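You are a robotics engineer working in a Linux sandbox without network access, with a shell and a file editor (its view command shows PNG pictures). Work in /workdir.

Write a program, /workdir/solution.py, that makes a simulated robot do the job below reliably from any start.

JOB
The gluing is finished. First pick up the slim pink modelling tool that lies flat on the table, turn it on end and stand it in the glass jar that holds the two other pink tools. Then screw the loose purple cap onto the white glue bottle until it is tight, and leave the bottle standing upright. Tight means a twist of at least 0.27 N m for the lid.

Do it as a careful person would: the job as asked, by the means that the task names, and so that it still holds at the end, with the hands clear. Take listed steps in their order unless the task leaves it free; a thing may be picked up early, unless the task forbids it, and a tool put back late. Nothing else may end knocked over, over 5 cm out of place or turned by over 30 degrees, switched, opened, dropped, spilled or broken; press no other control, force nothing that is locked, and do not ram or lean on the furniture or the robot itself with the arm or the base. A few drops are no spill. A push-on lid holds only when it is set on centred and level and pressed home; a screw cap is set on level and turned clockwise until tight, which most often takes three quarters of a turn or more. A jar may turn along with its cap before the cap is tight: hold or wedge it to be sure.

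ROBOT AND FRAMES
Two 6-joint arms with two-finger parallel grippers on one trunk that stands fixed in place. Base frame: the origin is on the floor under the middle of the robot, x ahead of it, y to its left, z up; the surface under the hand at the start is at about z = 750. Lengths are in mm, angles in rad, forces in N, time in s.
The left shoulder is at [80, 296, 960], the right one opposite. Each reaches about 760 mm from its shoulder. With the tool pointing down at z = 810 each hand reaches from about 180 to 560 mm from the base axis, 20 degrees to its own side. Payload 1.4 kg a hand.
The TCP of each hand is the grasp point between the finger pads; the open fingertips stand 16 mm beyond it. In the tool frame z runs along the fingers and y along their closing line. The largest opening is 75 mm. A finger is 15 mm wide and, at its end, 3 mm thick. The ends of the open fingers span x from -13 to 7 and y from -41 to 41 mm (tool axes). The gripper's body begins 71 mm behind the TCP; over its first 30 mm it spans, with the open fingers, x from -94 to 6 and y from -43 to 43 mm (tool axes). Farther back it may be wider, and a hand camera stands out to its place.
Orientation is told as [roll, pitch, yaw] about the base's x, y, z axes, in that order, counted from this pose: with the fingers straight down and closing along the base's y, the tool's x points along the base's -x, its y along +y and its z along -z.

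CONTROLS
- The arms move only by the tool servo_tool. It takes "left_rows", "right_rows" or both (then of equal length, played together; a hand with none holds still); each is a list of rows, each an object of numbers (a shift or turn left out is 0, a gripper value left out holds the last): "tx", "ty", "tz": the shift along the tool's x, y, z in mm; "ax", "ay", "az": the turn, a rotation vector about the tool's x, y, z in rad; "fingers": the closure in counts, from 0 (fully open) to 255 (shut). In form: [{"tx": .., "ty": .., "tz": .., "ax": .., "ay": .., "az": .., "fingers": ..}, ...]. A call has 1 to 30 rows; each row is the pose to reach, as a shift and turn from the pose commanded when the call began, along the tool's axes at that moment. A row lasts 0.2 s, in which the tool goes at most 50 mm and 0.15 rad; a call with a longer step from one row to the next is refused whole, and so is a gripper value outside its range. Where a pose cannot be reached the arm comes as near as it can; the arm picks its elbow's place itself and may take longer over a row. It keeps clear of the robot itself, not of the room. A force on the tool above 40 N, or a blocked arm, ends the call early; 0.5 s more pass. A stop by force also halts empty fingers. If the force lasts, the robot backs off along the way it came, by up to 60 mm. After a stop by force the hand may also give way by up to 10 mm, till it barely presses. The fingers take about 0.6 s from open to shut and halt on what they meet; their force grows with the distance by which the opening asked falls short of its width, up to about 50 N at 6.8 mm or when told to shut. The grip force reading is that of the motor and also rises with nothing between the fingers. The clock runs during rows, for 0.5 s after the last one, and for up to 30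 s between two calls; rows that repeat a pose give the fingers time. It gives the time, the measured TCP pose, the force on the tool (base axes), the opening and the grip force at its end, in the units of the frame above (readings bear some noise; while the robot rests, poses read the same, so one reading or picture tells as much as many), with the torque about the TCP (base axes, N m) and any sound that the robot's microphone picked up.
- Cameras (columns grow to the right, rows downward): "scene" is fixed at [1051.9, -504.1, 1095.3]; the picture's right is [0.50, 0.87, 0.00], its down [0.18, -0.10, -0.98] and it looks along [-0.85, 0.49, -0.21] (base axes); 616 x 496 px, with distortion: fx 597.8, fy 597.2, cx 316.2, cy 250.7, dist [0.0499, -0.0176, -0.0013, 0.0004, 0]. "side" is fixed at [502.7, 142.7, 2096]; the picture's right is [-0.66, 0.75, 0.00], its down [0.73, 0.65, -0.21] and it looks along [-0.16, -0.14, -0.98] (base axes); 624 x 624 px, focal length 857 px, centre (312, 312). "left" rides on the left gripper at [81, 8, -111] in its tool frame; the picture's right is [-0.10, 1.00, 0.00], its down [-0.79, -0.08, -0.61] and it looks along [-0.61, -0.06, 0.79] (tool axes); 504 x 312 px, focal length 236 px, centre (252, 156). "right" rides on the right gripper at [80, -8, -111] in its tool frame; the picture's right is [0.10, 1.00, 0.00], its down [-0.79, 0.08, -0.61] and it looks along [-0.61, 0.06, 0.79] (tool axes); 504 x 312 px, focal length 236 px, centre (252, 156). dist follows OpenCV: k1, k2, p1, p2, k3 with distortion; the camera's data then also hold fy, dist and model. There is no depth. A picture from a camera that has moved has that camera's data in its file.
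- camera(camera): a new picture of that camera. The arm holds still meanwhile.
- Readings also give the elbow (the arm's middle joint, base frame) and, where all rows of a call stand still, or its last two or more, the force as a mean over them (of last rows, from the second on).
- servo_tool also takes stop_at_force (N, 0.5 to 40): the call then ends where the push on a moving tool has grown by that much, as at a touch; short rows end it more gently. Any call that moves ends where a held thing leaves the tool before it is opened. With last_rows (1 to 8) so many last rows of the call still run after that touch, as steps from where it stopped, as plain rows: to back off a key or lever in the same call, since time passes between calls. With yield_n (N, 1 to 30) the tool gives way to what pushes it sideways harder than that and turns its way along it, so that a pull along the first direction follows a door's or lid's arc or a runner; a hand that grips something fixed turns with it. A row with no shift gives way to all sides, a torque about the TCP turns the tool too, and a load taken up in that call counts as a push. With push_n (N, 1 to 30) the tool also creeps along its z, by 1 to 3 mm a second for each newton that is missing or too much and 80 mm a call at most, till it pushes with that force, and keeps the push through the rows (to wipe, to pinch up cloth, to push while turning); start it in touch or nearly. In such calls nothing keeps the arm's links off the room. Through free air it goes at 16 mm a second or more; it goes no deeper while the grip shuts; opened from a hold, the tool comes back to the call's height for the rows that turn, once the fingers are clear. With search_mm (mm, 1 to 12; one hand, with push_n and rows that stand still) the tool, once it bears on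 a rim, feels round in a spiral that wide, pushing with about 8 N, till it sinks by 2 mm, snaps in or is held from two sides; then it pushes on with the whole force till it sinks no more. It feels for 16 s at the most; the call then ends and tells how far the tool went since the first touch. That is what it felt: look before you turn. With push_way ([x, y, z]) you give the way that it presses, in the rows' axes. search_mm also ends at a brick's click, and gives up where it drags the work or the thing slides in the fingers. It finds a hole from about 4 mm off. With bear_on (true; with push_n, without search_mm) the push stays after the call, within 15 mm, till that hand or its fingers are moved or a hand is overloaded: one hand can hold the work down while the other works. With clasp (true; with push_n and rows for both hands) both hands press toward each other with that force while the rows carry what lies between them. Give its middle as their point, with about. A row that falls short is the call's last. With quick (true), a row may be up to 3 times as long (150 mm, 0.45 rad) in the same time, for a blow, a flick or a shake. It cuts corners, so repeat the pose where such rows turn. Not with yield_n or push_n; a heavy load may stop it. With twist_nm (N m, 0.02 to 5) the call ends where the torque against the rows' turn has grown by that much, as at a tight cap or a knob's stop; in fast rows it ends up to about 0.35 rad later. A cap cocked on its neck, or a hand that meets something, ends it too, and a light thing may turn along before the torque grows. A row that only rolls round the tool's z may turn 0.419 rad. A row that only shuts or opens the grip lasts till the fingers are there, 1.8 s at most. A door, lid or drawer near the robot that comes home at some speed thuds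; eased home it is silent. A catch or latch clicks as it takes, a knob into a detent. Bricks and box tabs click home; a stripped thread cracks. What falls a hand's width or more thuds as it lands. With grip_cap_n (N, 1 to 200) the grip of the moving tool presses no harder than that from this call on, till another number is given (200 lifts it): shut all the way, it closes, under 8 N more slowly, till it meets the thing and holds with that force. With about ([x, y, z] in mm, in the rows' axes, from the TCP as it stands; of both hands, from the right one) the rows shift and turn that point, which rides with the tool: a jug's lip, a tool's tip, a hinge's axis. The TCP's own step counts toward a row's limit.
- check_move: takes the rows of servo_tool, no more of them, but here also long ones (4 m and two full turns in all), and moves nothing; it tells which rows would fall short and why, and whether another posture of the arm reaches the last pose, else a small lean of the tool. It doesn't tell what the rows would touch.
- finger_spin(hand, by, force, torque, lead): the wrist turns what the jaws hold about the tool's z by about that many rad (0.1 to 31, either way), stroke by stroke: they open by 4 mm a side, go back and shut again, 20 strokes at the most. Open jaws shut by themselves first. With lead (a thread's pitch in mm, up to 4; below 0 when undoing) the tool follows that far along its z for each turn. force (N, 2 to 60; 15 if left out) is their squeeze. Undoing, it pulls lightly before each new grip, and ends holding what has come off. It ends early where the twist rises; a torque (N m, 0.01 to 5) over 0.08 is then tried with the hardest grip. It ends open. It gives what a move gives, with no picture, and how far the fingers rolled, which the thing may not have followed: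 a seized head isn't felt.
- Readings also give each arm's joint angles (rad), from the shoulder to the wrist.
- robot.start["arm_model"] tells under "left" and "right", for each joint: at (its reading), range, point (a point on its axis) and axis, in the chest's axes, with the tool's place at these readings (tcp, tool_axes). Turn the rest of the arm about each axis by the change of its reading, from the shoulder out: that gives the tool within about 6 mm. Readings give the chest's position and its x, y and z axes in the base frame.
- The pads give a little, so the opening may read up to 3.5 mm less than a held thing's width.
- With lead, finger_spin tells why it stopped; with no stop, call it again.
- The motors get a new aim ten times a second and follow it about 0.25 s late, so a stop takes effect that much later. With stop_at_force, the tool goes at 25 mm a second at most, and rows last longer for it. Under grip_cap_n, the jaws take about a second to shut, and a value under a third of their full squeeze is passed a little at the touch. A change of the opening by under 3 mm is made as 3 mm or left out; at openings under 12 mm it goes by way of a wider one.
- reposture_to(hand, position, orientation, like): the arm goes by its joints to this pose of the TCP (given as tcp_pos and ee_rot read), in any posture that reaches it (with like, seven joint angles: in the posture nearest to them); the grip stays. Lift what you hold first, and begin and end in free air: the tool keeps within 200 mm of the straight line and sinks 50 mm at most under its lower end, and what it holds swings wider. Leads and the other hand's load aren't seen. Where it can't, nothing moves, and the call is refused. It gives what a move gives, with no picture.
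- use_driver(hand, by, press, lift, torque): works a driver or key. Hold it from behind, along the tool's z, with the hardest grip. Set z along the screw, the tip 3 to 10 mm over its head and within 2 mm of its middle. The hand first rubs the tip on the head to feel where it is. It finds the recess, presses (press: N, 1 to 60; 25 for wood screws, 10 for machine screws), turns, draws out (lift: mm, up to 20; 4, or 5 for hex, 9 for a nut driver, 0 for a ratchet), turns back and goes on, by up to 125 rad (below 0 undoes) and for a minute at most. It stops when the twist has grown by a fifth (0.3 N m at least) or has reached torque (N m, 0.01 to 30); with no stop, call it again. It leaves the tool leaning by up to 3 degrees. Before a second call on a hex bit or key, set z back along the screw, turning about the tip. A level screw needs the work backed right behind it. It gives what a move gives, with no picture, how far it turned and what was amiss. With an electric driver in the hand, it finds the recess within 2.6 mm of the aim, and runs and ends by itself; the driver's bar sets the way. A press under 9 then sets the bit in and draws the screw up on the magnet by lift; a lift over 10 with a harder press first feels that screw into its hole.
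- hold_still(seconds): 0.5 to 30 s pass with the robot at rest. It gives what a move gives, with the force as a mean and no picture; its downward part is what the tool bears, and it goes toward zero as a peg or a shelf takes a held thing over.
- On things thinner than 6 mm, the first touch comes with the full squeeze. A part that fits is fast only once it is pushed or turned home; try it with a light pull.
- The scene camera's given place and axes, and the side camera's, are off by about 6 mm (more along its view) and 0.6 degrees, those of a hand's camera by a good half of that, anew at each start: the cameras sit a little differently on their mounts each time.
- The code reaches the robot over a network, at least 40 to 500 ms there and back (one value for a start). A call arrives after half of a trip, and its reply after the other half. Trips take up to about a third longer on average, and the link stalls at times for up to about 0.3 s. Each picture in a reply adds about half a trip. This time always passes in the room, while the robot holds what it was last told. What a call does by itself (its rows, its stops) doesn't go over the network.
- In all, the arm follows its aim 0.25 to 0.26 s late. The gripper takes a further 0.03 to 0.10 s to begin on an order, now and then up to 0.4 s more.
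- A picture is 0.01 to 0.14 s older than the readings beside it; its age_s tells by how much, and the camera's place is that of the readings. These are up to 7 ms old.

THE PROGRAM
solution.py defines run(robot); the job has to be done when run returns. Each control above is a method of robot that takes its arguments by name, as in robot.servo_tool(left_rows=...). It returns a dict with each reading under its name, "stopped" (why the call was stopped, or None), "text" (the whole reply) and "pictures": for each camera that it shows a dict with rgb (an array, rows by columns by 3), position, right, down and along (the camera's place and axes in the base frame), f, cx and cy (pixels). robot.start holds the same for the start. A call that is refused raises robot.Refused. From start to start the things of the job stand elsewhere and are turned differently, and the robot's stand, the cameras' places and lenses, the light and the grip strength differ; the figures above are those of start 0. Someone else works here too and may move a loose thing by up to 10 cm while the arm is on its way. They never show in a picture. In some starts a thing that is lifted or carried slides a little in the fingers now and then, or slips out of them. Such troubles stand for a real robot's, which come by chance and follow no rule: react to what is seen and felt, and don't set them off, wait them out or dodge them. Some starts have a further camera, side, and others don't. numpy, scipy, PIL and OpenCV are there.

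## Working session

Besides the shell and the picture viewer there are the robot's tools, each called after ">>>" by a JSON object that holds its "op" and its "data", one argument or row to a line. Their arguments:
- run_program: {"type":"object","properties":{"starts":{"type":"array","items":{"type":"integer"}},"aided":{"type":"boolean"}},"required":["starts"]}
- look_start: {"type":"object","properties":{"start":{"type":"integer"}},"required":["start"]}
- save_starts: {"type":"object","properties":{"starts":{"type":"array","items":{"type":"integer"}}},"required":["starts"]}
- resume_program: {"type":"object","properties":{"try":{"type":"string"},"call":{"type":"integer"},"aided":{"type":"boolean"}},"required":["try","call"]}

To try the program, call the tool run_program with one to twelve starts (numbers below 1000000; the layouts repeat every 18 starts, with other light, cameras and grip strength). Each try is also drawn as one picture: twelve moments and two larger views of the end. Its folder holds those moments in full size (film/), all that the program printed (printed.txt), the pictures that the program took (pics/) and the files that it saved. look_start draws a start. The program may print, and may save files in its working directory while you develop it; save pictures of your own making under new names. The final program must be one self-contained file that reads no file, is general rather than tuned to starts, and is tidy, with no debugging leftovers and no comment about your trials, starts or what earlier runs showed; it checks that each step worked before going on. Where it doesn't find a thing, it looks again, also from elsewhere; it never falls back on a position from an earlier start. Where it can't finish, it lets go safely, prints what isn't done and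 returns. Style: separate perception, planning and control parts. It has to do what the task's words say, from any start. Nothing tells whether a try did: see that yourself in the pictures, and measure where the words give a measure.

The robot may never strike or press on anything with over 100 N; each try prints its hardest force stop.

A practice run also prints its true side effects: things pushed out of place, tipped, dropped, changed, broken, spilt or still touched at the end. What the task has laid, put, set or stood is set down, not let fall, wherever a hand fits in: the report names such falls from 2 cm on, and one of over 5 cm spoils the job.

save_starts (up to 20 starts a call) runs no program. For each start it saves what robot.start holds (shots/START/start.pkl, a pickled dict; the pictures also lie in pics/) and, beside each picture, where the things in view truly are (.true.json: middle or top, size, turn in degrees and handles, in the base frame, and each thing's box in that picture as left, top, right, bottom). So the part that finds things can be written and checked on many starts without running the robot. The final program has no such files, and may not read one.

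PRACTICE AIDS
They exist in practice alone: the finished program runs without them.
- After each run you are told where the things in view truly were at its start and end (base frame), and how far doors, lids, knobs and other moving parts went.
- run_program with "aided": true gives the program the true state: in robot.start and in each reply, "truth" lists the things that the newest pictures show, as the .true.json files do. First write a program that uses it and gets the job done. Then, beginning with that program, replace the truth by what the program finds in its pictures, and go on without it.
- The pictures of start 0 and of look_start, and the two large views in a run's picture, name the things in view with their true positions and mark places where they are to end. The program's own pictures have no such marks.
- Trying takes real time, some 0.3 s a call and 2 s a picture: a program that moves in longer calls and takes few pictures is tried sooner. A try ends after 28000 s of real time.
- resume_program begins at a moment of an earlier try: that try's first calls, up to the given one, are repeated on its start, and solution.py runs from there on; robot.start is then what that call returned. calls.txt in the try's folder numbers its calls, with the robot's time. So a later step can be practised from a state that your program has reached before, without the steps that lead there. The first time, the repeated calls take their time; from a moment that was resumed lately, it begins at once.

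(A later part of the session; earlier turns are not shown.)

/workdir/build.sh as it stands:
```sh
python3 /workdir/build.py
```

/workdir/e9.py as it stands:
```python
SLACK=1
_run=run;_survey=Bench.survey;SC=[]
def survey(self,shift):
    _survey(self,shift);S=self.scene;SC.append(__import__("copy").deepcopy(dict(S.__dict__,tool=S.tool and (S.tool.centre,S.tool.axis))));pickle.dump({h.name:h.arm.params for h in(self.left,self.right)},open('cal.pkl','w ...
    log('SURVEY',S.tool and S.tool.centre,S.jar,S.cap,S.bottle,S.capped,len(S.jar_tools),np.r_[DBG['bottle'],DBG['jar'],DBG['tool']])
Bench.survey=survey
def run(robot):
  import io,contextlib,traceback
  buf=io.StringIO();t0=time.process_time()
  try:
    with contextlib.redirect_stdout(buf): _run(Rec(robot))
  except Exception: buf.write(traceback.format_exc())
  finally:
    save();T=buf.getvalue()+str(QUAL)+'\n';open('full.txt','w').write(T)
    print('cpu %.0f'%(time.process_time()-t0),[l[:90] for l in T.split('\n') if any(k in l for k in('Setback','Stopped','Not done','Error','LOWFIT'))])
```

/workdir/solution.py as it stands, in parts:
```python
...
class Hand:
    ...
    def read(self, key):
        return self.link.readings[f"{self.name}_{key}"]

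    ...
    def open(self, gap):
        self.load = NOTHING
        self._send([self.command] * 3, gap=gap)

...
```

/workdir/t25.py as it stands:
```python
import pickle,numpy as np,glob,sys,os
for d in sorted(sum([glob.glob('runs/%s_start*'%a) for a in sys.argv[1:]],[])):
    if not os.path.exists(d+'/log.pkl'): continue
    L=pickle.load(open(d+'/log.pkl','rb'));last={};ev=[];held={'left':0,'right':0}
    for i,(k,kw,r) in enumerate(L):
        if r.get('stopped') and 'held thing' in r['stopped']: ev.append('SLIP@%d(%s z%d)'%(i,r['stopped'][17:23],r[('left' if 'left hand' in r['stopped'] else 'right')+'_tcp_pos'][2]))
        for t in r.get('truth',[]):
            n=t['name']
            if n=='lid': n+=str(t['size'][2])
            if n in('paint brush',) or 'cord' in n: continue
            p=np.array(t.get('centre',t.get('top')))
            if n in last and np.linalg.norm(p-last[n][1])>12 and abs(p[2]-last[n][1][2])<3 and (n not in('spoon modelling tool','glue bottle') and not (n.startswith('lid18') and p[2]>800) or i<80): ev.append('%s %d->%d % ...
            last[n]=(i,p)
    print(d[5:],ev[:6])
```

```bash
cd /workdir; sh build.sh && cmp final.py final_032.py && cat sol.py dev.py e9.py > solution.py; df -h /workdir | tail -1
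```

```text
/dev/vda        252G  9.5G   72G  12% /
```

>>> {"op": "run_program", "data": {
  "starts": [203,217,220,221,224,226,231,239,244,249],
  "aided": true
}}

```text
start 203: the program ran to its end; ended at 1134 s after 615 calls; force stops 0; side effects: none; picture: runs/037_start203/film.png
truly, at the start (base frame, mm): spoon modelling tool middle [551.0, -103.0, 754.0], turned 78.0 degrees; tool jar top [590.0, 11.0, 756.0], turned 111.0 degrees; glue bottle middle [492.0, 168.0, 826.0], turned 6.0 degrees; paint brush middle [384.0, 100.0, 838.0], turned 91.0 degrees; paint brush middle [391.0, 144.0, 837.0], turned 90.0 degrees; paint brush middle [426.0, 115.0, 837.0], turned 90.0 degrees; brush cup middle [400.0, 120.0, 795.0], turned 90.0 degrees; banding wheel plate middle [435.0, 285.0, 800.0], turned to -0.0 degrees (shut 0.0, open 360.0); lid middle [470.0, 60.0, 759.0], turned 90.0 degrees; clear plastic bag middle [452.0, -282.0, 770.0]; toothpick middle [345.0, -35.0, 751.0], turned 88.0 degrees; white clay ball middle [447.0, -306.0, 772.0]; banding wheel middle [435.0, 285.0, 770.0], turned 90.0 degrees; magenta clay pendant middle [381.0, -55.0, 755.0], turned 108.0 degrees; pendant cord end middle [358.0, -81.0, 751.0]; pendant cord middle [370.0, -98.0, 751.0]
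truly, at the end (base frame, mm): spoon modelling tool middle [589.0, -5.0, 834.0], turned -55.0 degrees; tool jar top [590.0, 11.0, 756.0], turned 111.0 degrees; glue bottle middle [490.0, 152.0, 826.0], turned 3.0 degrees; resin lamp middle [455.0, 510.0, 795.0], turned 90.0 degrees; banding wheel plate middle [435.0, 285.0, 800.0], turned to -0.0 degrees (shut 0.0, open 360.0); clear plastic bag middle [452.0, -282.0, 770.0]; resin lamp button middle [490.0, 560.0, 843.0], slid to -0.0 (shut 0.0, open 2.0); white clay ball middle [447.0, -306.0, 772.0]; lid middle [595.0, -260.0, 969.0], turned 130.0 degrees; paint brush middle [391.0, 144.0, 837.0], turned 90.0 degrees; lid middle [490.0, 152.0, 897.0], turned 38.0 degrees; banding wheel middle [435.0, 285.0, 770.0], turned 90.0 degrees; resin lamp drawer middle [492.0, 510.0, 774.0], slid to 0.0 (shut 0.0, open 100.0); pink booklet cover middle [380.0, -189.0, 753.0], turned to -0.0 degrees (shut 0.0, open 178.0); pink booklet middle [380.0, -188.0, 751.0], turned -74.0 degrees; paint brush middle [384.0, 100.0, 838.0], turned 91.0 degrees
truly, parts that move: banding wheel plate turns from 0 (shut) to 360 (open) degrees: -0 at the start, -0 to -0 on the way, -0 at the end; resin lamp drawer slides from 0 (shut) to 100 (open) mm: 0 at the start, 0 to 0 on the way, 0 at the end; pink booklet cover turns from 0 (shut) to 178 (open) degrees: -0 at the start, -0 to -0 on the way, -0 at the end; resin lamp button slides from 0 (shut) to 2 (open) mm: -0 at the start, -0 to -0 on the way, -0 at the end
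cpu 245 ['Setback: the right arm was stopped in row 7 (right hand): the held thing left the tool; th', 'Setback: the left arm was stopped in row 4 (left hand): the held thing left the tool; the ', 'Setback: the left arm was stopped in row 7 (left hand): the held thing left the tool; the ']

start 217: the program ran to its end; ended at 1322 s after 668 calls; force stops 0; side effects: none; picture: runs/037_start217/film.png
truly, at the start (base frame, mm): spoon modelling tool middle [451.0, -53.0, 754.0], turned 78.0 degrees; tool jar top [490.0, 61.0, 756.0], turned 111.0 degrees; glue bottle middle [392.0, 178.0, 826.0], turned 93.0 degrees; paint brush middle [291.0, 194.0, 837.0], turned 90.0 degrees; paint brush middle [325.0, 166.0, 837.0], turned 90.0 degrees; paint brush middle [283.0, 151.0, 838.0], turned 91.0 degrees; banding wheel plate middle [335.0, 335.0, 800.0], turned to -0.0 degrees (shut 0.0, open 360.0); brush cup middle [300.0, 170.0, 795.0], turned 90.0 degrees; banding wheel middle [335.0, 335.0, 770.0], turned 90.0 degrees; lid middle [495.0, -210.0, 969.0], turned 130.0 degrees; clear plastic bag middle [352.0, -232.0, 770.0]; white clay ball middle [347.0, -256.0, 772.0]; blue paint pot lid middle [472.0, 312.0, 779.0], turned 90.0 degrees; lid middle [370.0, 110.0, 759.0], turned 90.0 degrees; yellow paint pot lid middle [485.0, 200.0, 779.0], turned 90.0 degrees; blue paint pot middle [472.0, 312.0, 765.0], turned 90.0 degrees
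truly, at the end (base frame, mm): spoon modelling tool middle [492.0, 53.0, 830.0], turned -11.0 degrees; tool jar top [490.0, 61.0, 756.0], turned 111.0 degrees; glue bottle middle [397.0, 179.0, 826.0], turned 87.0 degrees; banding wheel plate middle [335.0, 335.0, 800.0], turned to -0.0 degrees (shut 0.0, open 360.0); lid middle [495.0, -210.0, 969.0], turned 130.0 degrees; lid middle [397.0, 179.0, 898.0], turned -3.0 degrees; resin lamp middle [355.0, 560.0, 795.0], turned 90.0 degrees; paint brush middle [291.0, 194.0, 837.0], turned 90.0 degrees; banding wheel middle [335.0, 335.0, 770.0], turned 90.0 degrees; clear plastic bag middle [352.0, -232.0, 770.0]; paint brush middle [325.0, 166.0, 837.0], turned 90.0 degrees; white clay ball middle [347.0, -256.0, 772.0]; resin pot lid middle [478.0, 441.0, 779.0], turned 90.0 degrees; paint brush middle [283.0, 151.0, 838.0], turned 91.0 degrees; resin lamp drawer middle [392.0, 560.0, 774.0], slid to 0.0 (shut 0.0, open 100.0); blue paint pot lid middle [472.0, 312.0, 779.0], turned 90.0 degrees
truly, parts that move: banding wheel plate turns from 0 (shut) to 360 (open) degrees: -0 at the start, -0 to -0 on the way, -0 at the end; resin lamp drawer slides from 0 (shut) to 100 (open) mm: 0 at the start, 0 to 0 on the way, 0 at the end; pink booklet cover turns from 0 (shut) to 178 (open) degrees: -0 at the start, -0 to -0 on the way, -0 at the end; resin lamp button slides from 0 (shut) to 2 (open) mm: -0 at the start, -0 to -0 on the way, -0 at the end
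cpu 332 ['Setback: the right arm was stopped in row 7 (right hand): the held thing left the tool; th', 'Setback: the right arm was stopped in row 6 (right hand): the held thing left the tool; th', 'Setback: the left arm was stopped in row 7 (left hand): the held thing left the tool; the ']

start 220: the program ran to its end; ended at 836 s after 429 calls; force stops 0; side effects: none; picture: runs/037_start220/film.png
truly, at the start (base frame, mm): spoon modelling tool middle [451.0, -103.0, 754.0], turned 78.0 degrees; tool jar top [490.0, 11.0, 756.0], turned 111.0 degrees; glue bottle middle [415.0, 177.0, 826.0], turned -121.0 degrees; paint brush middle [291.0, 144.0, 837.0], turned 90.0 degrees; paint brush middle [325.0, 116.0, 837.0], turned 90.0 degrees; paint brush middle [284.0, 101.0, 838.0], turned 91.0 degrees; brush cup middle [300.0, 120.0, 795.0], turned 90.0 degrees; banding wheel plate middle [335.0, 285.0, 800.0], turned to -0.0 degrees (shut 0.0, open 360.0); clear plastic bag middle [352.0, -282.0, 770.0]; lid middle [495.0, -260.0, 969.0], turned 130.0 degrees; lid middle [370.0, 60.0, 759.0], turned 90.0 degrees; white clay ball middle [347.0, -306.0, 772.0]; banding wheel middle [335.0, 285.0, 770.0], turned 90.0 degrees; ball modelling tool middle [487.0, 16.0, 825.0], turned 116.0 degrees; yellow paint pot lid middle [485.0, 150.0, 779.0], turned 90.0 degrees; cone modelling tool middle [497.0, 23.0, 826.0], turned 129.0 degrees
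truly, at the end (base frame, mm): spoon modelling tool middle [486.0, -2.0, 831.0], turned 145.0 degrees; tool jar top [489.0, 11.0, 756.0], turned 111.0 degrees; glue bottle middle [416.0, 180.0, 826.0], turned -122.0 degrees; lid middle [495.0, -260.0, 969.0], turned 130.0 degrees; resin lamp middle [355.0, 510.0, 795.0], turned 90.0 degrees; resin lamp button middle [390.0, 560.0, 843.0], slid to -0.0 (shut 0.0, open 2.0); banding wheel plate middle [335.0, 285.0, 800.0], turned to -0.0 degrees (shut 0.0, open 360.0); lid middle [416.0, 180.0, 898.0], turned -176.0 degrees; clear plastic bag middle [352.0, -282.0, 770.0]; white clay ball middle [347.0, -306.0, 772.0]; resin lamp drawer middle [392.0, 510.0, 774.0], slid to 0.0 (shut 0.0, open 100.0); water bottle middle [495.0, -260.0, 862.0], turned 130.0 degrees; banding wheel middle [335.0, 285.0, 770.0], turned 90.0 degrees; resin pot lid middle [478.0, 391.0, 779.0], turned 90.0 degrees; paint brush middle [291.0, 144.0, 837.0], turned 90.0 degrees; resin pot middle [478.0, 391.0, 765.0], turned 90.0 degrees
truly, parts that move: banding wheel plate turns from 0 (shut) to 360 (open) degrees: -0 at the start, -0 to -0 on the way, -0 at the end; resin lamp button slides from 0 (shut) to 2 (open) mm: -0 at the start, -0 to -0 on the way, -0 at the end; resin lamp drawer slides from 0 (shut) to 100 (open) mm: 0 at the start, 0 to 0 on the way, 0 at the end; pink booklet cover turns from 0 (shut) to 178 (open) degrees: -0 at the start, -0 to -0 on the way, -0 at the end
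cpu 174 []

start 221: the program ran to its end; ended at 1438 s after 718 calls; force stops 0; side effects: none; picture: runs/037_start221/film.png
truly, at the start (base frame, mm): spoon modelling tool middle [551.0, -103.0, 754.0], turned 78.0 degrees; tool jar top [590.0, 11.0, 756.0], turned 111.0 degrees; glue bottle middle [492.0, 168.0, 826.0], turned 6.0 degrees; paint brush middle [391.0, 144.0, 837.0], turned 90.0 degrees; paint brush middle [384.0, 100.0, 838.0], turned 91.0 degrees; paint brush middle [426.0, 115.0, 837.0], turned 90.0 degrees; brush cup middle [400.0, 120.0, 795.0], turned 90.0 degrees; banding wheel plate middle [435.0, 285.0, 800.0], turned to -0.0 degrees (shut 0.0, open 360.0); clear plastic bag middle [452.0, -282.0, 770.0]; lid middle [470.0, 60.0, 759.0], turned 90.0 degrees; banding wheel middle [435.0, 285.0, 770.0], turned 90.0 degrees; white clay ball middle [447.0, -306.0, 772.0]; toothpick middle [345.0, -35.0, 751.0], turned 88.0 degrees; magenta clay pendant middle [381.0, -55.0, 755.0], turned 108.0 degrees; lid middle [595.0, -260.0, 969.0], turned 130.0 degrees; pendant cord middle [370.0, -98.0, 751.0]
truly, at the end (base frame, mm): spoon modelling tool middle [595.0, 2.0, 830.0], turned -177.0 degrees; tool jar top [590.0, 11.0, 756.0], turned 111.0 degrees; glue bottle middle [487.0, 168.0, 826.0], turned 3.0 degrees; resin lamp middle [455.0, 510.0, 795.0], turned 90.0 degrees; banding wheel plate middle [435.0, 285.0, 800.0], turned to -0.0 degrees (shut 0.0, open 360.0); clear plastic bag middle [452.0, -282.0, 770.0]; lid middle [595.0, -260.0, 969.0], turned 130.0 degrees; lid middle [487.0, 168.0, 898.0], turned 41.0 degrees; white clay ball middle [447.0, -306.0, 772.0]; banding wheel middle [435.0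, 285.0, 770.0], turned 90.0 degrees; paint brush middle [391.0, 144.0, 837.0], turned 90.0 degrees; resin lamp drawer middle [492.0, 510.0, 774.0], slid to 0.0 (shut 0.0, open 100.0); pink booklet cover middle [372.0, -191.0, 753.0], turned to -0.0 degrees (shut 0.0, open 178.0); pink booklet middle [372.0, -190.0, 751.0], turned -74.0 degrees; paint brush middle [384.0, 100.0, 838.0], turned 91.0 degrees; paint brush middle [426.0, 115.0, 837.0], turned 90.0 degrees
truly, parts that move: banding wheel plate turns from 0 (shut) to 360 (open) degrees: -0 at the start, -0 to -0 on the way, -0 at the end; resin lamp drawer slides from 0 (shut) to 100 (open) mm: 0 at the start, 0 to 0 on the way, 0 at the end; pink booklet cover turns from 0 (shut) to 178 (open) degrees: -0 at the start, -0 to -0 on the way, -0 at the end; resin lamp button slides from 0 (shut) to 2 (open) mm: -0 at the start, -0 to -0 on the way, -0 at the end
cpu 295 ['Setback: the right arm was stopped in row 7 (right hand): the held thing left the tool; th', '155   LOWFIT tool 0.87', 'Setback: the left arm was stopped in row 6 (left hand): the held thing left the tool; the ', 'Setback: the left arm was stopped in row 7 (left hand): the held thing left the tool; the ']

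start 224: the program ran to its end; ended at 1003 s after 519 calls; force stops 0; side effects: none; picture: runs/037_start224/film.png
truly, at the start (base frame, mm): spoon modelling tool middle [501.0, -53.0, 754.0], turned 78.0 degrees; tool jar top [540.0, 61.0, 756.0], turned 111.0 degrees; glue bottle middle [461.0, 234.0, 826.0], turned 177.0 degrees; paint brush middle [341.0, 194.0, 837.0], turned 90.0 degrees; paint brush middle [333.0, 151.0, 838.0], turned 91.0 degrees; paint brush middle [375.0, 166.0, 837.0], turned 90.0 degrees; banding wheel plate middle [385.0, 335.0, 800.0], turned to -0.0 degrees (shut 0.0, open 360.0); brush cup middle [350.0, 170.0, 795.0], turned 90.0 degrees; banding wheel middle [385.0, 335.0, 770.0], turned 90.0 degrees; clear plastic bag middle [402.0, -232.0, 770.0]; white clay ball middle [397.0, -256.0, 772.0]; lid middle [545.0, -210.0, 969.0], turned 130.0 degrees; lid middle [420.0, 110.0, 759.0], turned 90.0 degrees; blue paint pot lid middle [522.0, 312.0, 779.0], turned 90.0 degrees; blue paint pot middle [522.0, 312.0, 765.0], turned 90.0 degrees; yellow paint pot lid middle [535.0, 200.0, 779.0], turned 90.0 degrees
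truly, at the end (base frame, mm): spoon modelling tool middle [538.0, 49.0, 830.0], turned -19.0 degrees; tool jar top [540.0, 61.0, 756.0], turned 111.0 degrees; glue bottle middle [464.0, 239.0, 826.0], turned 177.0 degrees; lid middle [464.0, 239.0, 898.0], turned -174.0 degrees; banding wheel plate middle [385.0, 335.0, 800.0], turned to -0.0 degrees (shut 0.0, open 360.0); paint brush middle [341.0, 194.0, 837.0], turned 90.0 degrees; resin lamp middle [405.0, 560.0, 795.0], turned 90.0 degrees; lid middle [545.0, -210.0, 969.0], turned 130.0 degrees; banding wheel middle [385.0, 335.0, 770.0], turned 90.0 degrees; paint brush middle [375.0, 166.0, 837.0], turned 90.0 degrees; clear plastic bag middle [402.0, -232.0, 770.0]; paint brush middle [333.0, 151.0, 838.0], turned 91.0 degrees; white clay ball middle [397.0, -256.0, 772.0]; resin lamp drawer middle [442.0, 560.0, 774.0], slid to 0.0 (shut 0.0, open 100.0); brush cup middle [350.0, 170.0, 795.0], turned 90.0 degrees; blue paint pot lid middle [522.0, 312.0, 779.0], turned 90.0 degrees
truly, parts that move: banding wheel plate turns from 0 (shut) to 360 (open) degrees: -0 at the start, -0 to -0 on the way, -0 at the end; resin lamp button slides from 0 (shut) to 2 (open) mm: -0 at the start, -0 to -0 on the way, -0 at the end; resin lamp drawer slides from 0 (shut) to 100 (open) mm: 0 at the start, 0 to 0 on the way, 0 at the end; pink booklet cover turns from 0 (shut) to 178 (open) degrees: -0 at the start, -0 to -0 on the way, -0 at the end
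cpu 212 ['Setback: the right arm was stopped in row 8 (right hand): the held thing left the tool; th']

start 226: the program ran to its end; ended at 879 s after 438 calls; force stops 0; side effects: none; picture: runs/037_start226/film.png
truly, at the start (base frame, mm): spoon modelling tool middle [551.0, -53.0, 754.0], turned 78.0 degrees; tool jar top [590.0, 61.0, 756.0], turned 111.0 degrees; glue bottle middle [509.0, 195.0, 826.0], turned -123.0 degrees; paint brush middle [391.0, 194.0, 837.0], turned 90.0 degrees; paint brush middle [384.0, 150.0, 838.0], turned 91.0 degrees; paint brush middle [426.0, 165.0, 837.0], turned 90.0 degrees; brush cup middle [400.0, 170.0, 795.0], turned 90.0 degrees; banding wheel plate middle [435.0, 335.0, 800.0], turned to -0.0 degrees (shut 0.0, open 360.0); banding wheel middle [435.0, 335.0, 770.0], turned 90.0 degrees; clear plastic bag middle [452.0, -232.0, 770.0]; lid middle [470.0, 110.0, 759.0], turned 90.0 degrees; white clay ball middle [447.0, -256.0, 772.0]; toothpick middle [345.0, 15.0, 751.0], turned 88.0 degrees; blue paint pot lid middle [572.0, 312.0, 779.0], turned 90.0 degrees; ink pad lid middle [452.0, -625.0, 764.0], turned to -0.0 degrees (shut 0.0, open 175.0); yellow paint pot lid middle [585.0, 200.0, 779.0], turned 90.0 degrees
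truly, at the end (base frame, mm): spoon modelling tool middle [589.0, 48.0, 830.0], turned -21.0 degrees; tool jar top [590.0, 61.0, 756.0], turned 112.0 degrees; glue bottle middle [504.0, 199.0, 826.0], turned -125.0 degrees; banding wheel plate middle [435.0, 335.0, 800.0], turned to -0.0 degrees (shut 0.0, open 360.0); paint brush middle [391.0, 194.0, 837.0], turned 90.0 degrees; lid middle [504.0, 199.0, 898.0], turned 34.0 degrees; resin lamp middle [455.0, 560.0, 795.0], turned 90.0 degrees; banding wheel middle [435.0, 335.0, 770.0], turned 90.0 degrees; clear plastic bag middle [452.0, -232.0, 770.0]; paint brush middle [384.0, 150.0, 838.0], turned 91.0 degrees; paint brush middle [426.0, 165.0, 837.0], turned 90.0 degrees; resin lamp button middle [490.0, 610.0, 843.0], slid to -0.0 (shut 0.0, open 2.0); lid middle [595.0, -210.0, 969.0], turned 130.0 degrees; white clay ball middle [447.0, -256.0, 772.0]; brush cup middle [400.0, 170.0, 795.0], turned 90.0 degrees; resin lamp drawer middle [492.0, 560.0, 774.0], slid to 0.0 (shut 0.0, open 100.0)
truly, parts that move: banding wheel plate turns from 0 (shut) to 360 (open) degrees: -0 at the start, -0 to -0 on the way, -0 at the end; ink pad lid turns from 0 (shut) to 175 (open) degrees: -0 at the start, -0 to -0 on the way, -0 at the end; resin lamp button slides from 0 (shut) to 2 (open) mm: -0 at the start, -0 to -0 on the way, -0 at the end; resin lamp drawer slides from 0 (shut) to 100 (open) mm: 0 at the start, 0 to 0 on the way, 0 at the end; pink booklet cover turns from 0 (shut) to 178 (open) degrees: -0 at the start, -0 to -0 on the way, -0 at the end
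cpu 161 []

start 231: the program ran to its end; ended at 908 s after 440 calls; force stops 0; side effects: none; picture: runs/037_start231/film.png
truly, at the start (base frame, mm): spoon modelling tool middle [501.0, -153.0, 754.0], turned 78.0 degrees; tool jar top [540.0, -39.0, 756.0], turned 111.0 degrees; glue bottle middle [462.0, 91.0, 826.0], turned -135.0 degrees; paint brush middle [341.0, 94.0, 837.0], turned 90.0 degrees; paint brush middle [334.0, 50.0, 838.0], turned 91.0 degrees; paint brush middle [376.0, 65.0, 837.0], turned 90.0 degrees; brush cup middle [350.0, 70.0, 795.0], turned 90.0 degrees; banding wheel plate middle [385.0, 235.0, 800.0], turned to -0.0 degrees (shut 0.0, open 360.0); banding wheel middle [385.0, 235.0, 770.0], turned 90.0 degrees; clear plastic bag middle [402.0, -332.0, 770.0]; white clay ball middle [397.0, -356.0, 772.0]; lid middle [420.0, 10.0, 759.0], turned 90.0 degrees; lid middle [545.0, -310.0, 969.0], turned 130.0 degrees; blue paint pot lid middle [522.0, 212.0, 779.0], turned 90.0 degrees; yellow paint pot lid middle [535.0, 100.0, 779.0], turned 90.0 degrees; blue paint pot middle [522.0, 212.0, 765.0], turned 90.0 degrees
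truly, at the end (base frame, mm): spoon modelling tool middle [524.0, -53.0, 837.0], turned -133.0 degrees; tool jar top [539.0, -39.0, 756.0], turned 111.0 degrees; glue bottle middle [456.0, 89.0, 826.0], turned -138.0 degrees; lid middle [545.0, -310.0, 969.0], turned 130.0 degrees; resin lamp middle [405.0, 460.0, 795.0], turned 90.0 degrees; resin lamp button middle [440.0, 510.0, 843.0], slid to -0.0 (shut 0.0, open 2.0); clear plastic bag middle [402.0, -332.0, 770.0]; white clay ball middle [397.0, -356.0, 772.0]; banding wheel plate middle [385.0, 235.0, 800.0], turned to -0.0 degrees (shut 0.0, open 360.0); resin lamp drawer middle [442.0, 460.0, 774.0], slid to 0.0 (shut 0.0, open 100.0); water bottle middle [545.0, -310.0, 862.0], turned 130.0 degrees; pink booklet cover middle [330.0, -239.0, 753.0], turned to -0.0 degrees (shut 0.0, open 178.0); pink booklet middle [330.0, -238.0, 751.0], turned -74.0 degrees; banding wheel middle [385.0, 235.0, 770.0], turned 90.0 degrees; resin pot lid middle [528.0, 341.0, 779.0], turned 90.0 degrees; paint brush middle [341.0, 94.0, 837.0], turned 90.0 degrees
truly, parts that move: banding wheel plate turns from 0 (shut) to 360 (open) degrees: -0 at the start, -0 to -0 on the way, -0 at the end; resin lamp drawer slides from 0 (shut) to 100 (open) mm: 0 at the start, 0 to 0 on the way, 0 at the end; pink booklet cover turns from 0 (shut) to 178 (open) degrees: -0 at the start, -0 to -0 on the way, -0 at the end; resin lamp button slides from 0 (shut) to 2 (open) mm: -0 at the start, -0 to -0 on the way, -0 at the end
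cpu 154 []

start 239: the program ran to its end; ended at 899 s after 447 calls; force stops 0; side effects: none; picture: runs/037_start239/film.png
truly, at the start (base frame, mm): spoon modelling tool middle [551.0, -103.0, 754.0], turned 78.0 degrees; tool jar top [590.0, 11.0, 756.0], turned 111.0 degrees; glue bottle middle [492.0, 168.0, 826.0], turned 6.0 degrees; paint brush middle [391.0, 144.0, 837.0], turned 90.0 degrees; paint brush middle [384.0, 101.0, 838.0], turned 91.0 degrees; paint brush middle [425.0, 116.0, 837.0], turned 90.0 degrees; brush cup middle [400.0, 120.0, 795.0], turned 90.0 degrees; banding wheel plate middle [435.0, 285.0, 800.0], turned to -0.0 degrees (shut 0.0, open 360.0); clear plastic bag middle [452.0, -282.0, 770.0]; banding wheel middle [435.0, 285.0, 770.0], turned 90.0 degrees; white clay ball middle [447.0, -306.0, 772.0]; lid middle [470.0, 60.0, 759.0], turned 90.0 degrees; toothpick middle [345.0, -35.0, 751.0], turned 88.0 degrees; lid middle [595.0, -260.0, 969.0], turned 130.0 degrees; magenta clay pendant middle [381.0, -55.0, 755.0], turned 108.0 degrees; pink booklet cover middle [380.0, -189.0, 753.0], turned to -0.0 degrees (shut 0.0, open 178.0)
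truly, at the end (base frame, mm): spoon modelling tool middle [601.0, -1.0, 835.0], turned -46.0 degrees; tool jar top [590.0, 11.0, 756.0], turned 111.0 degrees; glue bottle middle [488.0, 172.0, 826.0], turned 3.0 degrees; resin lamp middle [455.0, 510.0, 795.0], turned 90.0 degrees; banding wheel plate middle [435.0, 285.0, 800.0], turned to -0.0 degrees (shut 0.0, open 360.0); resin lamp button middle [490.0, 560.0, 843.0], slid to -0.0 (shut 0.0, open 2.0); clear plastic bag middle [452.0, -282.0, 770.0]; lid middle [488.0, 172.0, 897.0], turned 140.0 degrees; lid middle [595.0, -260.0, 969.0], turned 130.0 degrees; white clay ball middle [447.0, -306.0, 772.0]; paint brush middle [391.0, 144.0, 837.0], turned 90.0 degrees; banding wheel middle [435.0, 285.0, 770.0], turned 90.0 degrees; resin lamp drawer middle [492.0, 510.0, 774.0], slid to 0.0 (shut 0.0, open 100.0); paint brush middle [384.0, 101.0, 838.0], turned 91.0 degrees; paint brush middle [425.0, 116.0, 837.0], turned 90.0 degrees; pink booklet cover middle [380.0, -189.0, 753.0], turned to -0.0 degrees (shut 0.0, open 178.0)
truly, parts that move: banding wheel plate turns from 0 (shut) to 360 (open) degrees: -0 at the start, -0 to -0 on the way, -0 at the end; pink booklet cover turns from 0 (shut) to 178 (open) degrees: -0 at the start, -0 to -0 on the way, -0 at the end; resin lamp drawer slides from 0 (shut) to 100 (open) mm: 0 at the start, 0 to 0 on the way, 0 at the end; resin lamp button slides from 0 (shut) to 2 (open) mm: -0 at the start, -0 to -0 on the way, -0 at the end
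cpu 154 []

start 244: the program ran to its end; ended at 780 s after 416 calls; force stops 0; side effects: none; picture: runs/037_start244/film.png
truly, at the start (base frame, mm): spoon modelling tool middle [551.0, -53.0, 754.0], turned 78.0 degrees; tool jar top [590.0, 61.0, 756.0], turned 111.0 degrees; glue bottle middle [509.0, 195.0, 826.0], turned -123.0 degrees; paint brush middle [391.0, 194.0, 837.0], turned 90.0 degrees; paint brush middle [383.0, 151.0, 838.0], turned 91.0 degrees; paint brush middle [425.0, 166.0, 837.0], turned 90.0 degrees; brush cup middle [400.0, 170.0, 795.0], turned 90.0 degrees; banding wheel plate middle [435.0, 335.0, 800.0], turned to -0.0 degrees (shut 0.0, open 360.0); banding wheel middle [435.0, 335.0, 770.0], turned 90.0 degrees; clear plastic bag middle [452.0, -232.0, 770.0]; lid middle [470.0, 110.0, 759.0], turned 90.0 degrees; white clay ball middle [447.0, -256.0, 772.0]; toothpick middle [345.0, 15.0, 751.0], turned 88.0 degrees; blue paint pot lid middle [572.0, 312.0, 779.0], turned 90.0 degrees; ink pad lid middle [452.0, -625.0, 764.0], turned to -0.0 degrees (shut 0.0, open 175.0); yellow paint pot lid middle [585.0, 200.0, 779.0], turned 90.0 degrees
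truly, at the end (base frame, mm): spoon modelling tool middle [593.0, 50.0, 830.0], turned -1.0 degrees; tool jar top [589.0, 61.0, 756.0], turned 111.0 degrees; glue bottle middle [507.0, 200.0, 826.0], turned -126.0 degrees; banding wheel plate middle [435.0, 335.0, 800.0], turned to -0.0 degrees (shut 0.0, open 360.0); paint brush middle [391.0, 194.0, 837.0], turned 90.0 degrees; lid middle [507.0, 200.0, 898.0], turned 29.0 degrees; resin lamp middle [455.0, 560.0, 795.0], turned 90.0 degrees; banding wheel middle [435.0, 335.0, 770.0], turned 90.0 degrees; paint brush middle [383.0, 151.0, 838.0], turned 91.0 degrees; clear plastic bag middle [452.0, -232.0, 770.0]; paint brush middle [425.0, 166.0, 837.0], turned 90.0 degrees; lid middle [595.0, -210.0, 969.0], turned 130.0 degrees; white clay ball middle [447.0, -256.0, 772.0]; brush cup middle [400.0, 170.0, 795.0], turned 90.0 degrees; ink pad lid middle [452.0, -625.0, 764.0], turned to -0.0 degrees (shut 0.0, open 175.0); blue paint pot lid middle [572.0, 312.0, 779.0], turned 90.0 degrees
truly, parts that move: banding wheel plate turns from 0 (shut) to 360 (open) degrees: -0 at the start, -0 to -0 on the way, -0 at the end; ink pad lid turns from 0 (shut) to 175 (open) degrees: -0 at the start, -0 to -0 on the way, -0 at the end; resin lamp drawer slides from 0 (shut) to 100 (open) mm: 0 at the start, 0 to 0 on the way, 0 at the end; pink booklet cover turns from 0 (shut) to 178 (open) degrees: -0 at the start, -0 to -0 on the way, -0 at the end; resin lamp button slides from 0 (shut) to 2 (open) mm: -0 at the start, -0 to -0 on the way, -0 at the end
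cpu 164 []

start 249: the program ran to its end; ended at 782 s after 426 calls; force stops 0; side effects: none; picture: runs/037_start249/film.png
truly, at the start (base frame, mm): spoon modelling tool middle [501.0, -153.0, 754.0], turned 78.0 degrees; tool jar top [540.0, -39.0, 756.0], turned 111.0 degrees; glue bottle middle [462.0, 91.0, 826.0], turned -135.0 degrees; paint brush middle [341.0, 94.0, 837.0], turned 90.0 degrees; paint brush middle [334.0, 51.0, 838.0], turned 91.0 degrees; paint brush middle [376.0, 66.0, 837.0], turned 90.0 degrees; brush cup middle [350.0, 70.0, 795.0], turned 90.0 degrees; banding wheel plate middle [385.0, 235.0, 800.0], turned to -0.0 degrees (shut 0.0, open 360.0); banding wheel middle [385.0, 235.0, 770.0], turned 90.0 degrees; clear plastic bag middle [402.0, -332.0, 770.0]; white clay ball middle [397.0, -356.0, 772.0]; lid middle [420.0, 10.0, 759.0], turned 90.0 degrees; lid middle [545.0, -310.0, 969.0], turned 130.0 degrees; blue paint pot lid middle [522.0, 212.0, 779.0], turned 90.0 degrees; yellow paint pot lid middle [535.0, 100.0, 779.0], turned 90.0 degrees; blue paint pot middle [522.0, 212.0, 765.0], turned 90.0 degrees
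truly, at the end (base frame, mm): spoon modelling tool middle [540.0, -49.0, 830.0], turned 161.0 degrees; tool jar top [539.0, -39.0, 756.0], turned 111.0 degrees; glue bottle middle [458.0, 91.0, 826.0], turned -137.0 degrees; lid middle [545.0, -310.0, 969.0], turned 130.0 degrees; resin lamp middle [405.0, 460.0, 795.0], turned 90.0 degrees; resin lamp button middle [440.0, 510.0, 843.0], slid to -0.0 (shut 0.0, open 2.0); clear plastic bag middle [402.0, -332.0, 770.0]; white clay ball middle [397.0, -356.0, 772.0]; banding wheel plate middle [385.0, 235.0, 800.0], turned to -0.0 degrees (shut 0.0, open 360.0); resin lamp drawer middle [442.0, 460.0, 774.0], slid to 0.0 (shut 0.0, open 100.0); water bottle middle [545.0, -310.0, 862.0], turned 130.0 degrees; pink booklet cover middle [330.0, -239.0, 753.0], turned to -0.0 degrees (shut 0.0, open 178.0); pink booklet middle [330.0, -238.0, 751.0], turned -74.0 degrees; banding wheel middle [385.0, 235.0, 770.0], turned 90.0 degrees; resin pot lid middle [528.0, 341.0, 779.0], turned 90.0 degrees; paint brush middle [341.0, 94.0, 837.0], turned 90.0 degrees
truly, parts that move: banding wheel plate turns from 0 (shut) to 360 (open) degrees: -0 at the start, -0 to -0 on the way, -0 at the end; resin lamp button slides from 0 (shut) to 2 (open) mm: -0 at the start, -0 to -0 on the way, -0 at the end; resin lamp drawer slides from 0 (shut) to 100 (open) mm: 0 at the start, 0 to 0 on the way, 0 at the end; pink booklet cover turns from 0 (shut) to 178 (open) degrees: -0 at the start, -0 to -0 on the way, -0 at the end
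cpu 155 []
```

```bash
cd /workdir && cp final_032.py solution.py
```

```text
(no output)
```

```bash
cd /workdir; for s in 221 217; do echo "== $s"; grep -v -E " dab | twist | capped | cap \[|^\{" runs/037_start$s/full.txt | cut -c1-170; done; OMP_NUM_THREADS=1 python3 t25.py 037 | cut -c1-500
```

```text
== 221
68 SURVEY [ 550.  -100.5  754.2] [590.2  11.7 861.1] [470.3  59.4 750. ] [494.7 167.1 901.1] False 591 [0.27 0.06 0.12 0.03 0.65 0.3  0.96]
68 plan [-2.   5.1  3.4  7.6 10.5] [  1 -36  20  -6] [-14.  20.   6.]
79 down [ 0.3  0.3 -5. ] [-5.9, -2.9, 1.5]
80 closed 7.8 [ 1.3  0.9 -5.6]
Setback: the right arm was stopped in row 7 (right hand): the held thing left the tool; the commanded pose is now the measured one
151 SURVEY [ 447.3 -104.   754.2] [589.9  11.7 861.3] [470.3  59.6 750. ] [494.5 167.  901.5] False 614 [0.27 0.06 0.12 0.03 0.82 0.3  0.9 ]
151 plan [-0.5  4.7  3.   6.4 10.5] [ 1 -6 10  6] [4. 0. 4.]
155   LOWFIT tool 0.87
161 down [-2.  -0.2 -2.1] [0.6, -1.6, 4.5]
162 closed 8.3 [ 1.  -0.1 -2.8]
171 plan [3.5 3.5] [-1. 36. -3. -6.] None
181 down [ 3.   0.5 -1.4] [-3.2, -0.1, 1.7]
182 closed 8.3 [ 3.6  1.3 -1.3]
183 insertion room 17.06
192 errors [-2.6 -6.7 -4.2] [-6.2 -5.1 -4.2] [ 0.   1.7 -0.1]
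198 in [ -0.7  -1.  -11.1] [-3.5, -2.8, 1.8]
268 SURVEY None [590.   11.6 861.3] [470.3  59.4 750. ] [494.5 167.  901.3] False 555 [0.26 0.06 0.12 0.03 0.3  0.28 0.67]
268 pick [ -20. -110.  105.]
287 taken -2.56 29.0 [-4.2 -0.  21.3]
292 over [-3.1 -0.3 21.7] [496.9 163.7 900.4] glu[492,168,826]y6t0 lid[481,196,932]y-54t2
302 rim [-1.3 -3.6 -3.3]
313 run 22.76 [ 10. -30. 105.]
344 tighten [-16. -96.   0.] [7.9 7.3 7.3] [ 54.9 -20.   80.   20. ]
Setback: the left arm was stopped in row 6 (left hand): the held thing left the tool; the commanded pose is now the measured one
442 SURVEY None [590.1  11.8 861.1] None [494.7 121.1 900.9] True 536 [0.2  0.05 0.12 0.03 0.29 0.28 0.67]
442 tighten [  0. -48.   0.] [ 6.5 15.2  6.5] [ 54.6 -20.   85.   20. ]
Setback: the left arm was stopped in row 7 (left hand): the held thing left the tool; the commanded pose is now the measured one
533 SURVEY None [590.   12.1 861.2] None [492.5  95.9 901. ] True 592 [0.2  0.05 0.12 0.03 0.3  0.28 0.66]
533 tighten [-16. -64.   0.] [13.9  4.2  4.2] [ 31.5 -20.   80.   20. ]
568 carried [-2.4  0.6  0.4]
571 band [ 4.6  8.6 -0.6]
577 held 53.4 [ 0.47 -0.17 -0.68]
583 tw 0.06/0.03 0.03/0.04 0.04/0.02 0.06/0.06 0.05/0.05 0.08/0.08
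597 tw 0.06/0.02 0.08/0.02 0.07/0.08 0.06/0.05 0.14/0.06 0.18/0.13
610 tw 0.27/0.21 0.32/0.26 0.34/0.27 0.46/0.33 0.53/0.40
646 carried [-0.83  0.05 -0.5 ]
718 SURVEY None [590.3  12.2 861.5] None [490.3 167.2 900.5] True 609 [0.18 0.05 0.13 0.02 0.31 0.28 0.67]
== 217
68 SURVEY [446.5 -53.4 754.2] [486.4  59.5 863.1] [366.3 108.2 750. ] [390.  175.7 903.5] False 712 [0.26 0.04 0.14 0.02 0.68 0.3  0.96]
68 plan [-32.4   3.6   1.7   8.8  12. ] [  1 -36  10  -6] [-104.  100.  -80.]
76 down [ 0.1 -0.9 -5. ] [-0.3, 0.3, 5.0]
77 closed 8.3 [-0.8 -0.8 -5.5]
Setback: the right arm was stopped in row 7 (right hand): the held thing left the tool; the commanded pose is now the measured one
147 SURVEY [447.8 -56.6 754.2] [486.4  59.3 862.9] [366.4 108.  750. ] [390.1 175.6 903.4] False 741 [0.26 0.04 0.14 0.02 0.69 0.31 0.95]
147 plan [-23.    8.6   6.4   8.9  11.4] [  1 -30   0 -12] [-26. -56.  -4.]
155 down [-0.5 -0.2 -4.4] [-0.1, 0.6, 4.4]
156 closed 7.8 [ 2.   2.  -5.4]
Setback: the right arm was stopped in row 6 (right hand): the held thing left the tool; the commanded pose is now the measured one
227 SURVEY [407.1 -77.4 754.2] [486.4  59.4 863.3] [366.4 107.9 750. ] [390.  175.6 903.5] False 704 [0.26 0.04 0.14 0.02 0.75 0.31 0.95]
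227 plan [-14.6   8.5   6.   11.3  12. ] [1 6 0 6] [  6. -40.  10.]
239 down [ 1.6  1.4 -4.4] [3.3, 2.7, 4.5]
240 closed 8.1 [ 2.7  1.5 -5.2]
247 plan [6.7 6.7] [ 1. 36. -9. -6.] None
256 down [ 1.1 -0.3 -3.3] [-4.6, -3.4, 2.0]
257 closed 7.8 [ 2.7  1.2 -3.6]
258 insertion room 23.32
266 errors [-11.4  -4.9  -4. ] [-5.8 -2.  -4.1] [ 0.18 -0.92 -0.92]
273 in [-0.3 -0.3 -9.4] [-1.8, -1.9, 2.1]
343 SURVEY None [486.5  59.6 862.9] [366.6 108.5 750. ] [390.  175.8 903.4] False 740 [0.25 0.06 0.15 0.03 0.29 0.28 0.6 ]
343 pick [ -30. -120.   60.]
363 taken -1.84 28.8 [-7.2 -0.  20.3]
372 over [-7.2 -0.2 20.4] [392.2 173.2 901.2] glu[392,178,826]y93t0 lid[406,203,926]y-92t3
376 rim [-4.8  3.   0.9]
384 run 18.62 [  0.  20. 105.]
416 tighten [ -8. -64.   0.] [14.8 14.7 14.7] [ 65.4 -30.   75.   30. ]
Setback: the left arm was stopped in row 7 (left hand): the held thing left the tool; the commanded pose is now the measured one
512 SURVEY None [486.8  59.5 863. ] None [396.9 140.4 902.7] True 550 [0.19 0.06 0.14 0.03 0.3  0.29 0.56]
512 tighten [ -8. -24.   0.] [15.1 14.7 14.7] [ 65.7 -30.   75.   30. ]
537 carried [-1.  -1.4  9.4]
540 band [0.3 2.8 1.1]
543 held 53.1 [0.49 0.51 0.29]
553 tw 0.07/-0.04 0.08/-0.00 0.10/0.01 0.11/-0.01 0.12/-0.02 0.10/0.02 0.12/-0.04 0.12/-0.01 0.15/-0.05 0.08/-0.00
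571 tw 0.05/0.03 0.09/0.01 0.13/0.03 0.20/0.10 0.27/0.19 0.35/0.19 0.42/0.24 0.45/0.28 0.47/0.33 0.57/0.44
596 carried [ 1.6 -0.3  0.3]
668 SURVEY None [486.5  59.3 863. ] None [395.2 176.2 902.9] True 556 [0.19 0.05 0.14 0.03 0.29 0.29 0.6 ]
037_start203 ['SLIP@82((right z805)', 'SLIP@454((left  z932)', 'SLIP@544((left  z927)']
037_start217 ['SLIP@78((right z813)', 'SLIP@158((right z830)', 'SLIP@441((left  z932)']
037_start220 []
037_start221 ['SLIP@82((right z820)', 'SLIP@371((left  z930)', 'SLIP@462((left  z926)']
037_start224 ['SLIP@78((right z823)']
037_start226 []
037_start231 []
037_start239 ['ball modelling tool 118->119 [-16. -10.   2.]', 'cone modelling tool 122->123 [11.  5. -2.]']
037_start244 []
037_start249 []
```

```bash
cd /workdir && cmp solution.py final_032.py && echo same && python -c "import ast;ast.parse(open('solution.py').read());print('parses')" && wc -l solution.py && grep -nE "open\(|pickle|truth|imwrite|np\.save|np\.load|\.json" solution.py; grep -niE "start [0-9]|run [0-9]{2,3}|trial|earlier run|debug|TODO" solution.py; grep -n "print(" solution.py; sed -n 1,40p solution.py
```

```text
same
parses
2057 solution.py
1608:    def open(self, gap):
1730:            self.hand.open(TOOL_GAP)
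1760:        hand.open(LAYING_GAP)
1782:        hand.open(TOOL_GAP + 8)
1841:        hand.open(CAP_GAP)
1842:        self.holder.open(BOTTLE_GAP)
1889:                hand.open(CAP_GAP)
1942:            hand.open(CAP_GAP)
1989:        hand.open(CAP_GAP)
2007:            self.holder.open(BOTTLE_GAP)
2010:        hand.open(CAP_GAP)
1091:        trial = np.clip(vias + np.outer(random.random(4) < 0.4, change), lowest, highest)
1092:        if (value := cost(trial)) < best:
1093:            best, vias = value, trial
315:def footprint(view, points):
324:    seen &= footprint(view, PLAN) < 3.8
387:        self.grain = np.array([footprint(views[i], views[i].on_level(row[2:], TABLE_Z))
438:        seen_by.setdefault(view.arm, []).append(colours[seen & (footprint(view, points) < 3)])
535:        weight = seen * ramp(footprint(view, SEARCH), 6, 3)
866:        votes = votes + (seen & (footprint(view, points) < 3)) * np.where(bare, 1, -0.6)
873:    hidden = [~seen | (footprint(view, SEARCH) > 3) for view, (_, seen) in zip(views, samples)]
2019:        print("Setback:", trouble)
2055:        print("Stopped:", setback)
2057:        print("Not done:", step.goal)
"""Stand the modelling tool in the glass jar, then screw the cap onto the glue bottle.

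Perception: both hand cameras survey the table. The pictures calibrate the arms, show the things of the job
and give a map of the heights of all else.
Planning: grips and routes are chosen for the most room on that map.
Control: each step is done with close looks and by touch, and is tried again until a new survey shows it done.

Lengths are in mm and angles in rad, in the base frame, unless told otherwise.
"""

from itertools import combinations, product

import cv2
import numpy as np
from scipy import ndimage
from scipy.optimize import least_squares
from scipy.spatial import cKDTree
from scipy.spatial.distance import cdist
from scipy.spatial.transform import Rotation

TABLE_Z = 750.0
CELL = 4.0
MAP_X = np.arange(200.0, 780.0, CELL)
MAP_Y = np.arange(-520.0, 460.0, CELL)


# ---------------------------------------------------------------------------
# Geometry and kinematics
# ---------------------------------------------------------------------------

UP = np.array([0.0, 0.0, 1.0])
POINTING_DOWN = np.diag([-1.0, 1.0, -1.0])
JOINTS = [0, 1, 3, 4, 5, 6]          # the readings that belong to real joints


def unit(v):
    return v / np.linalg.norm(v, axis=-1, keepdims=True)


def heading(angle):
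```

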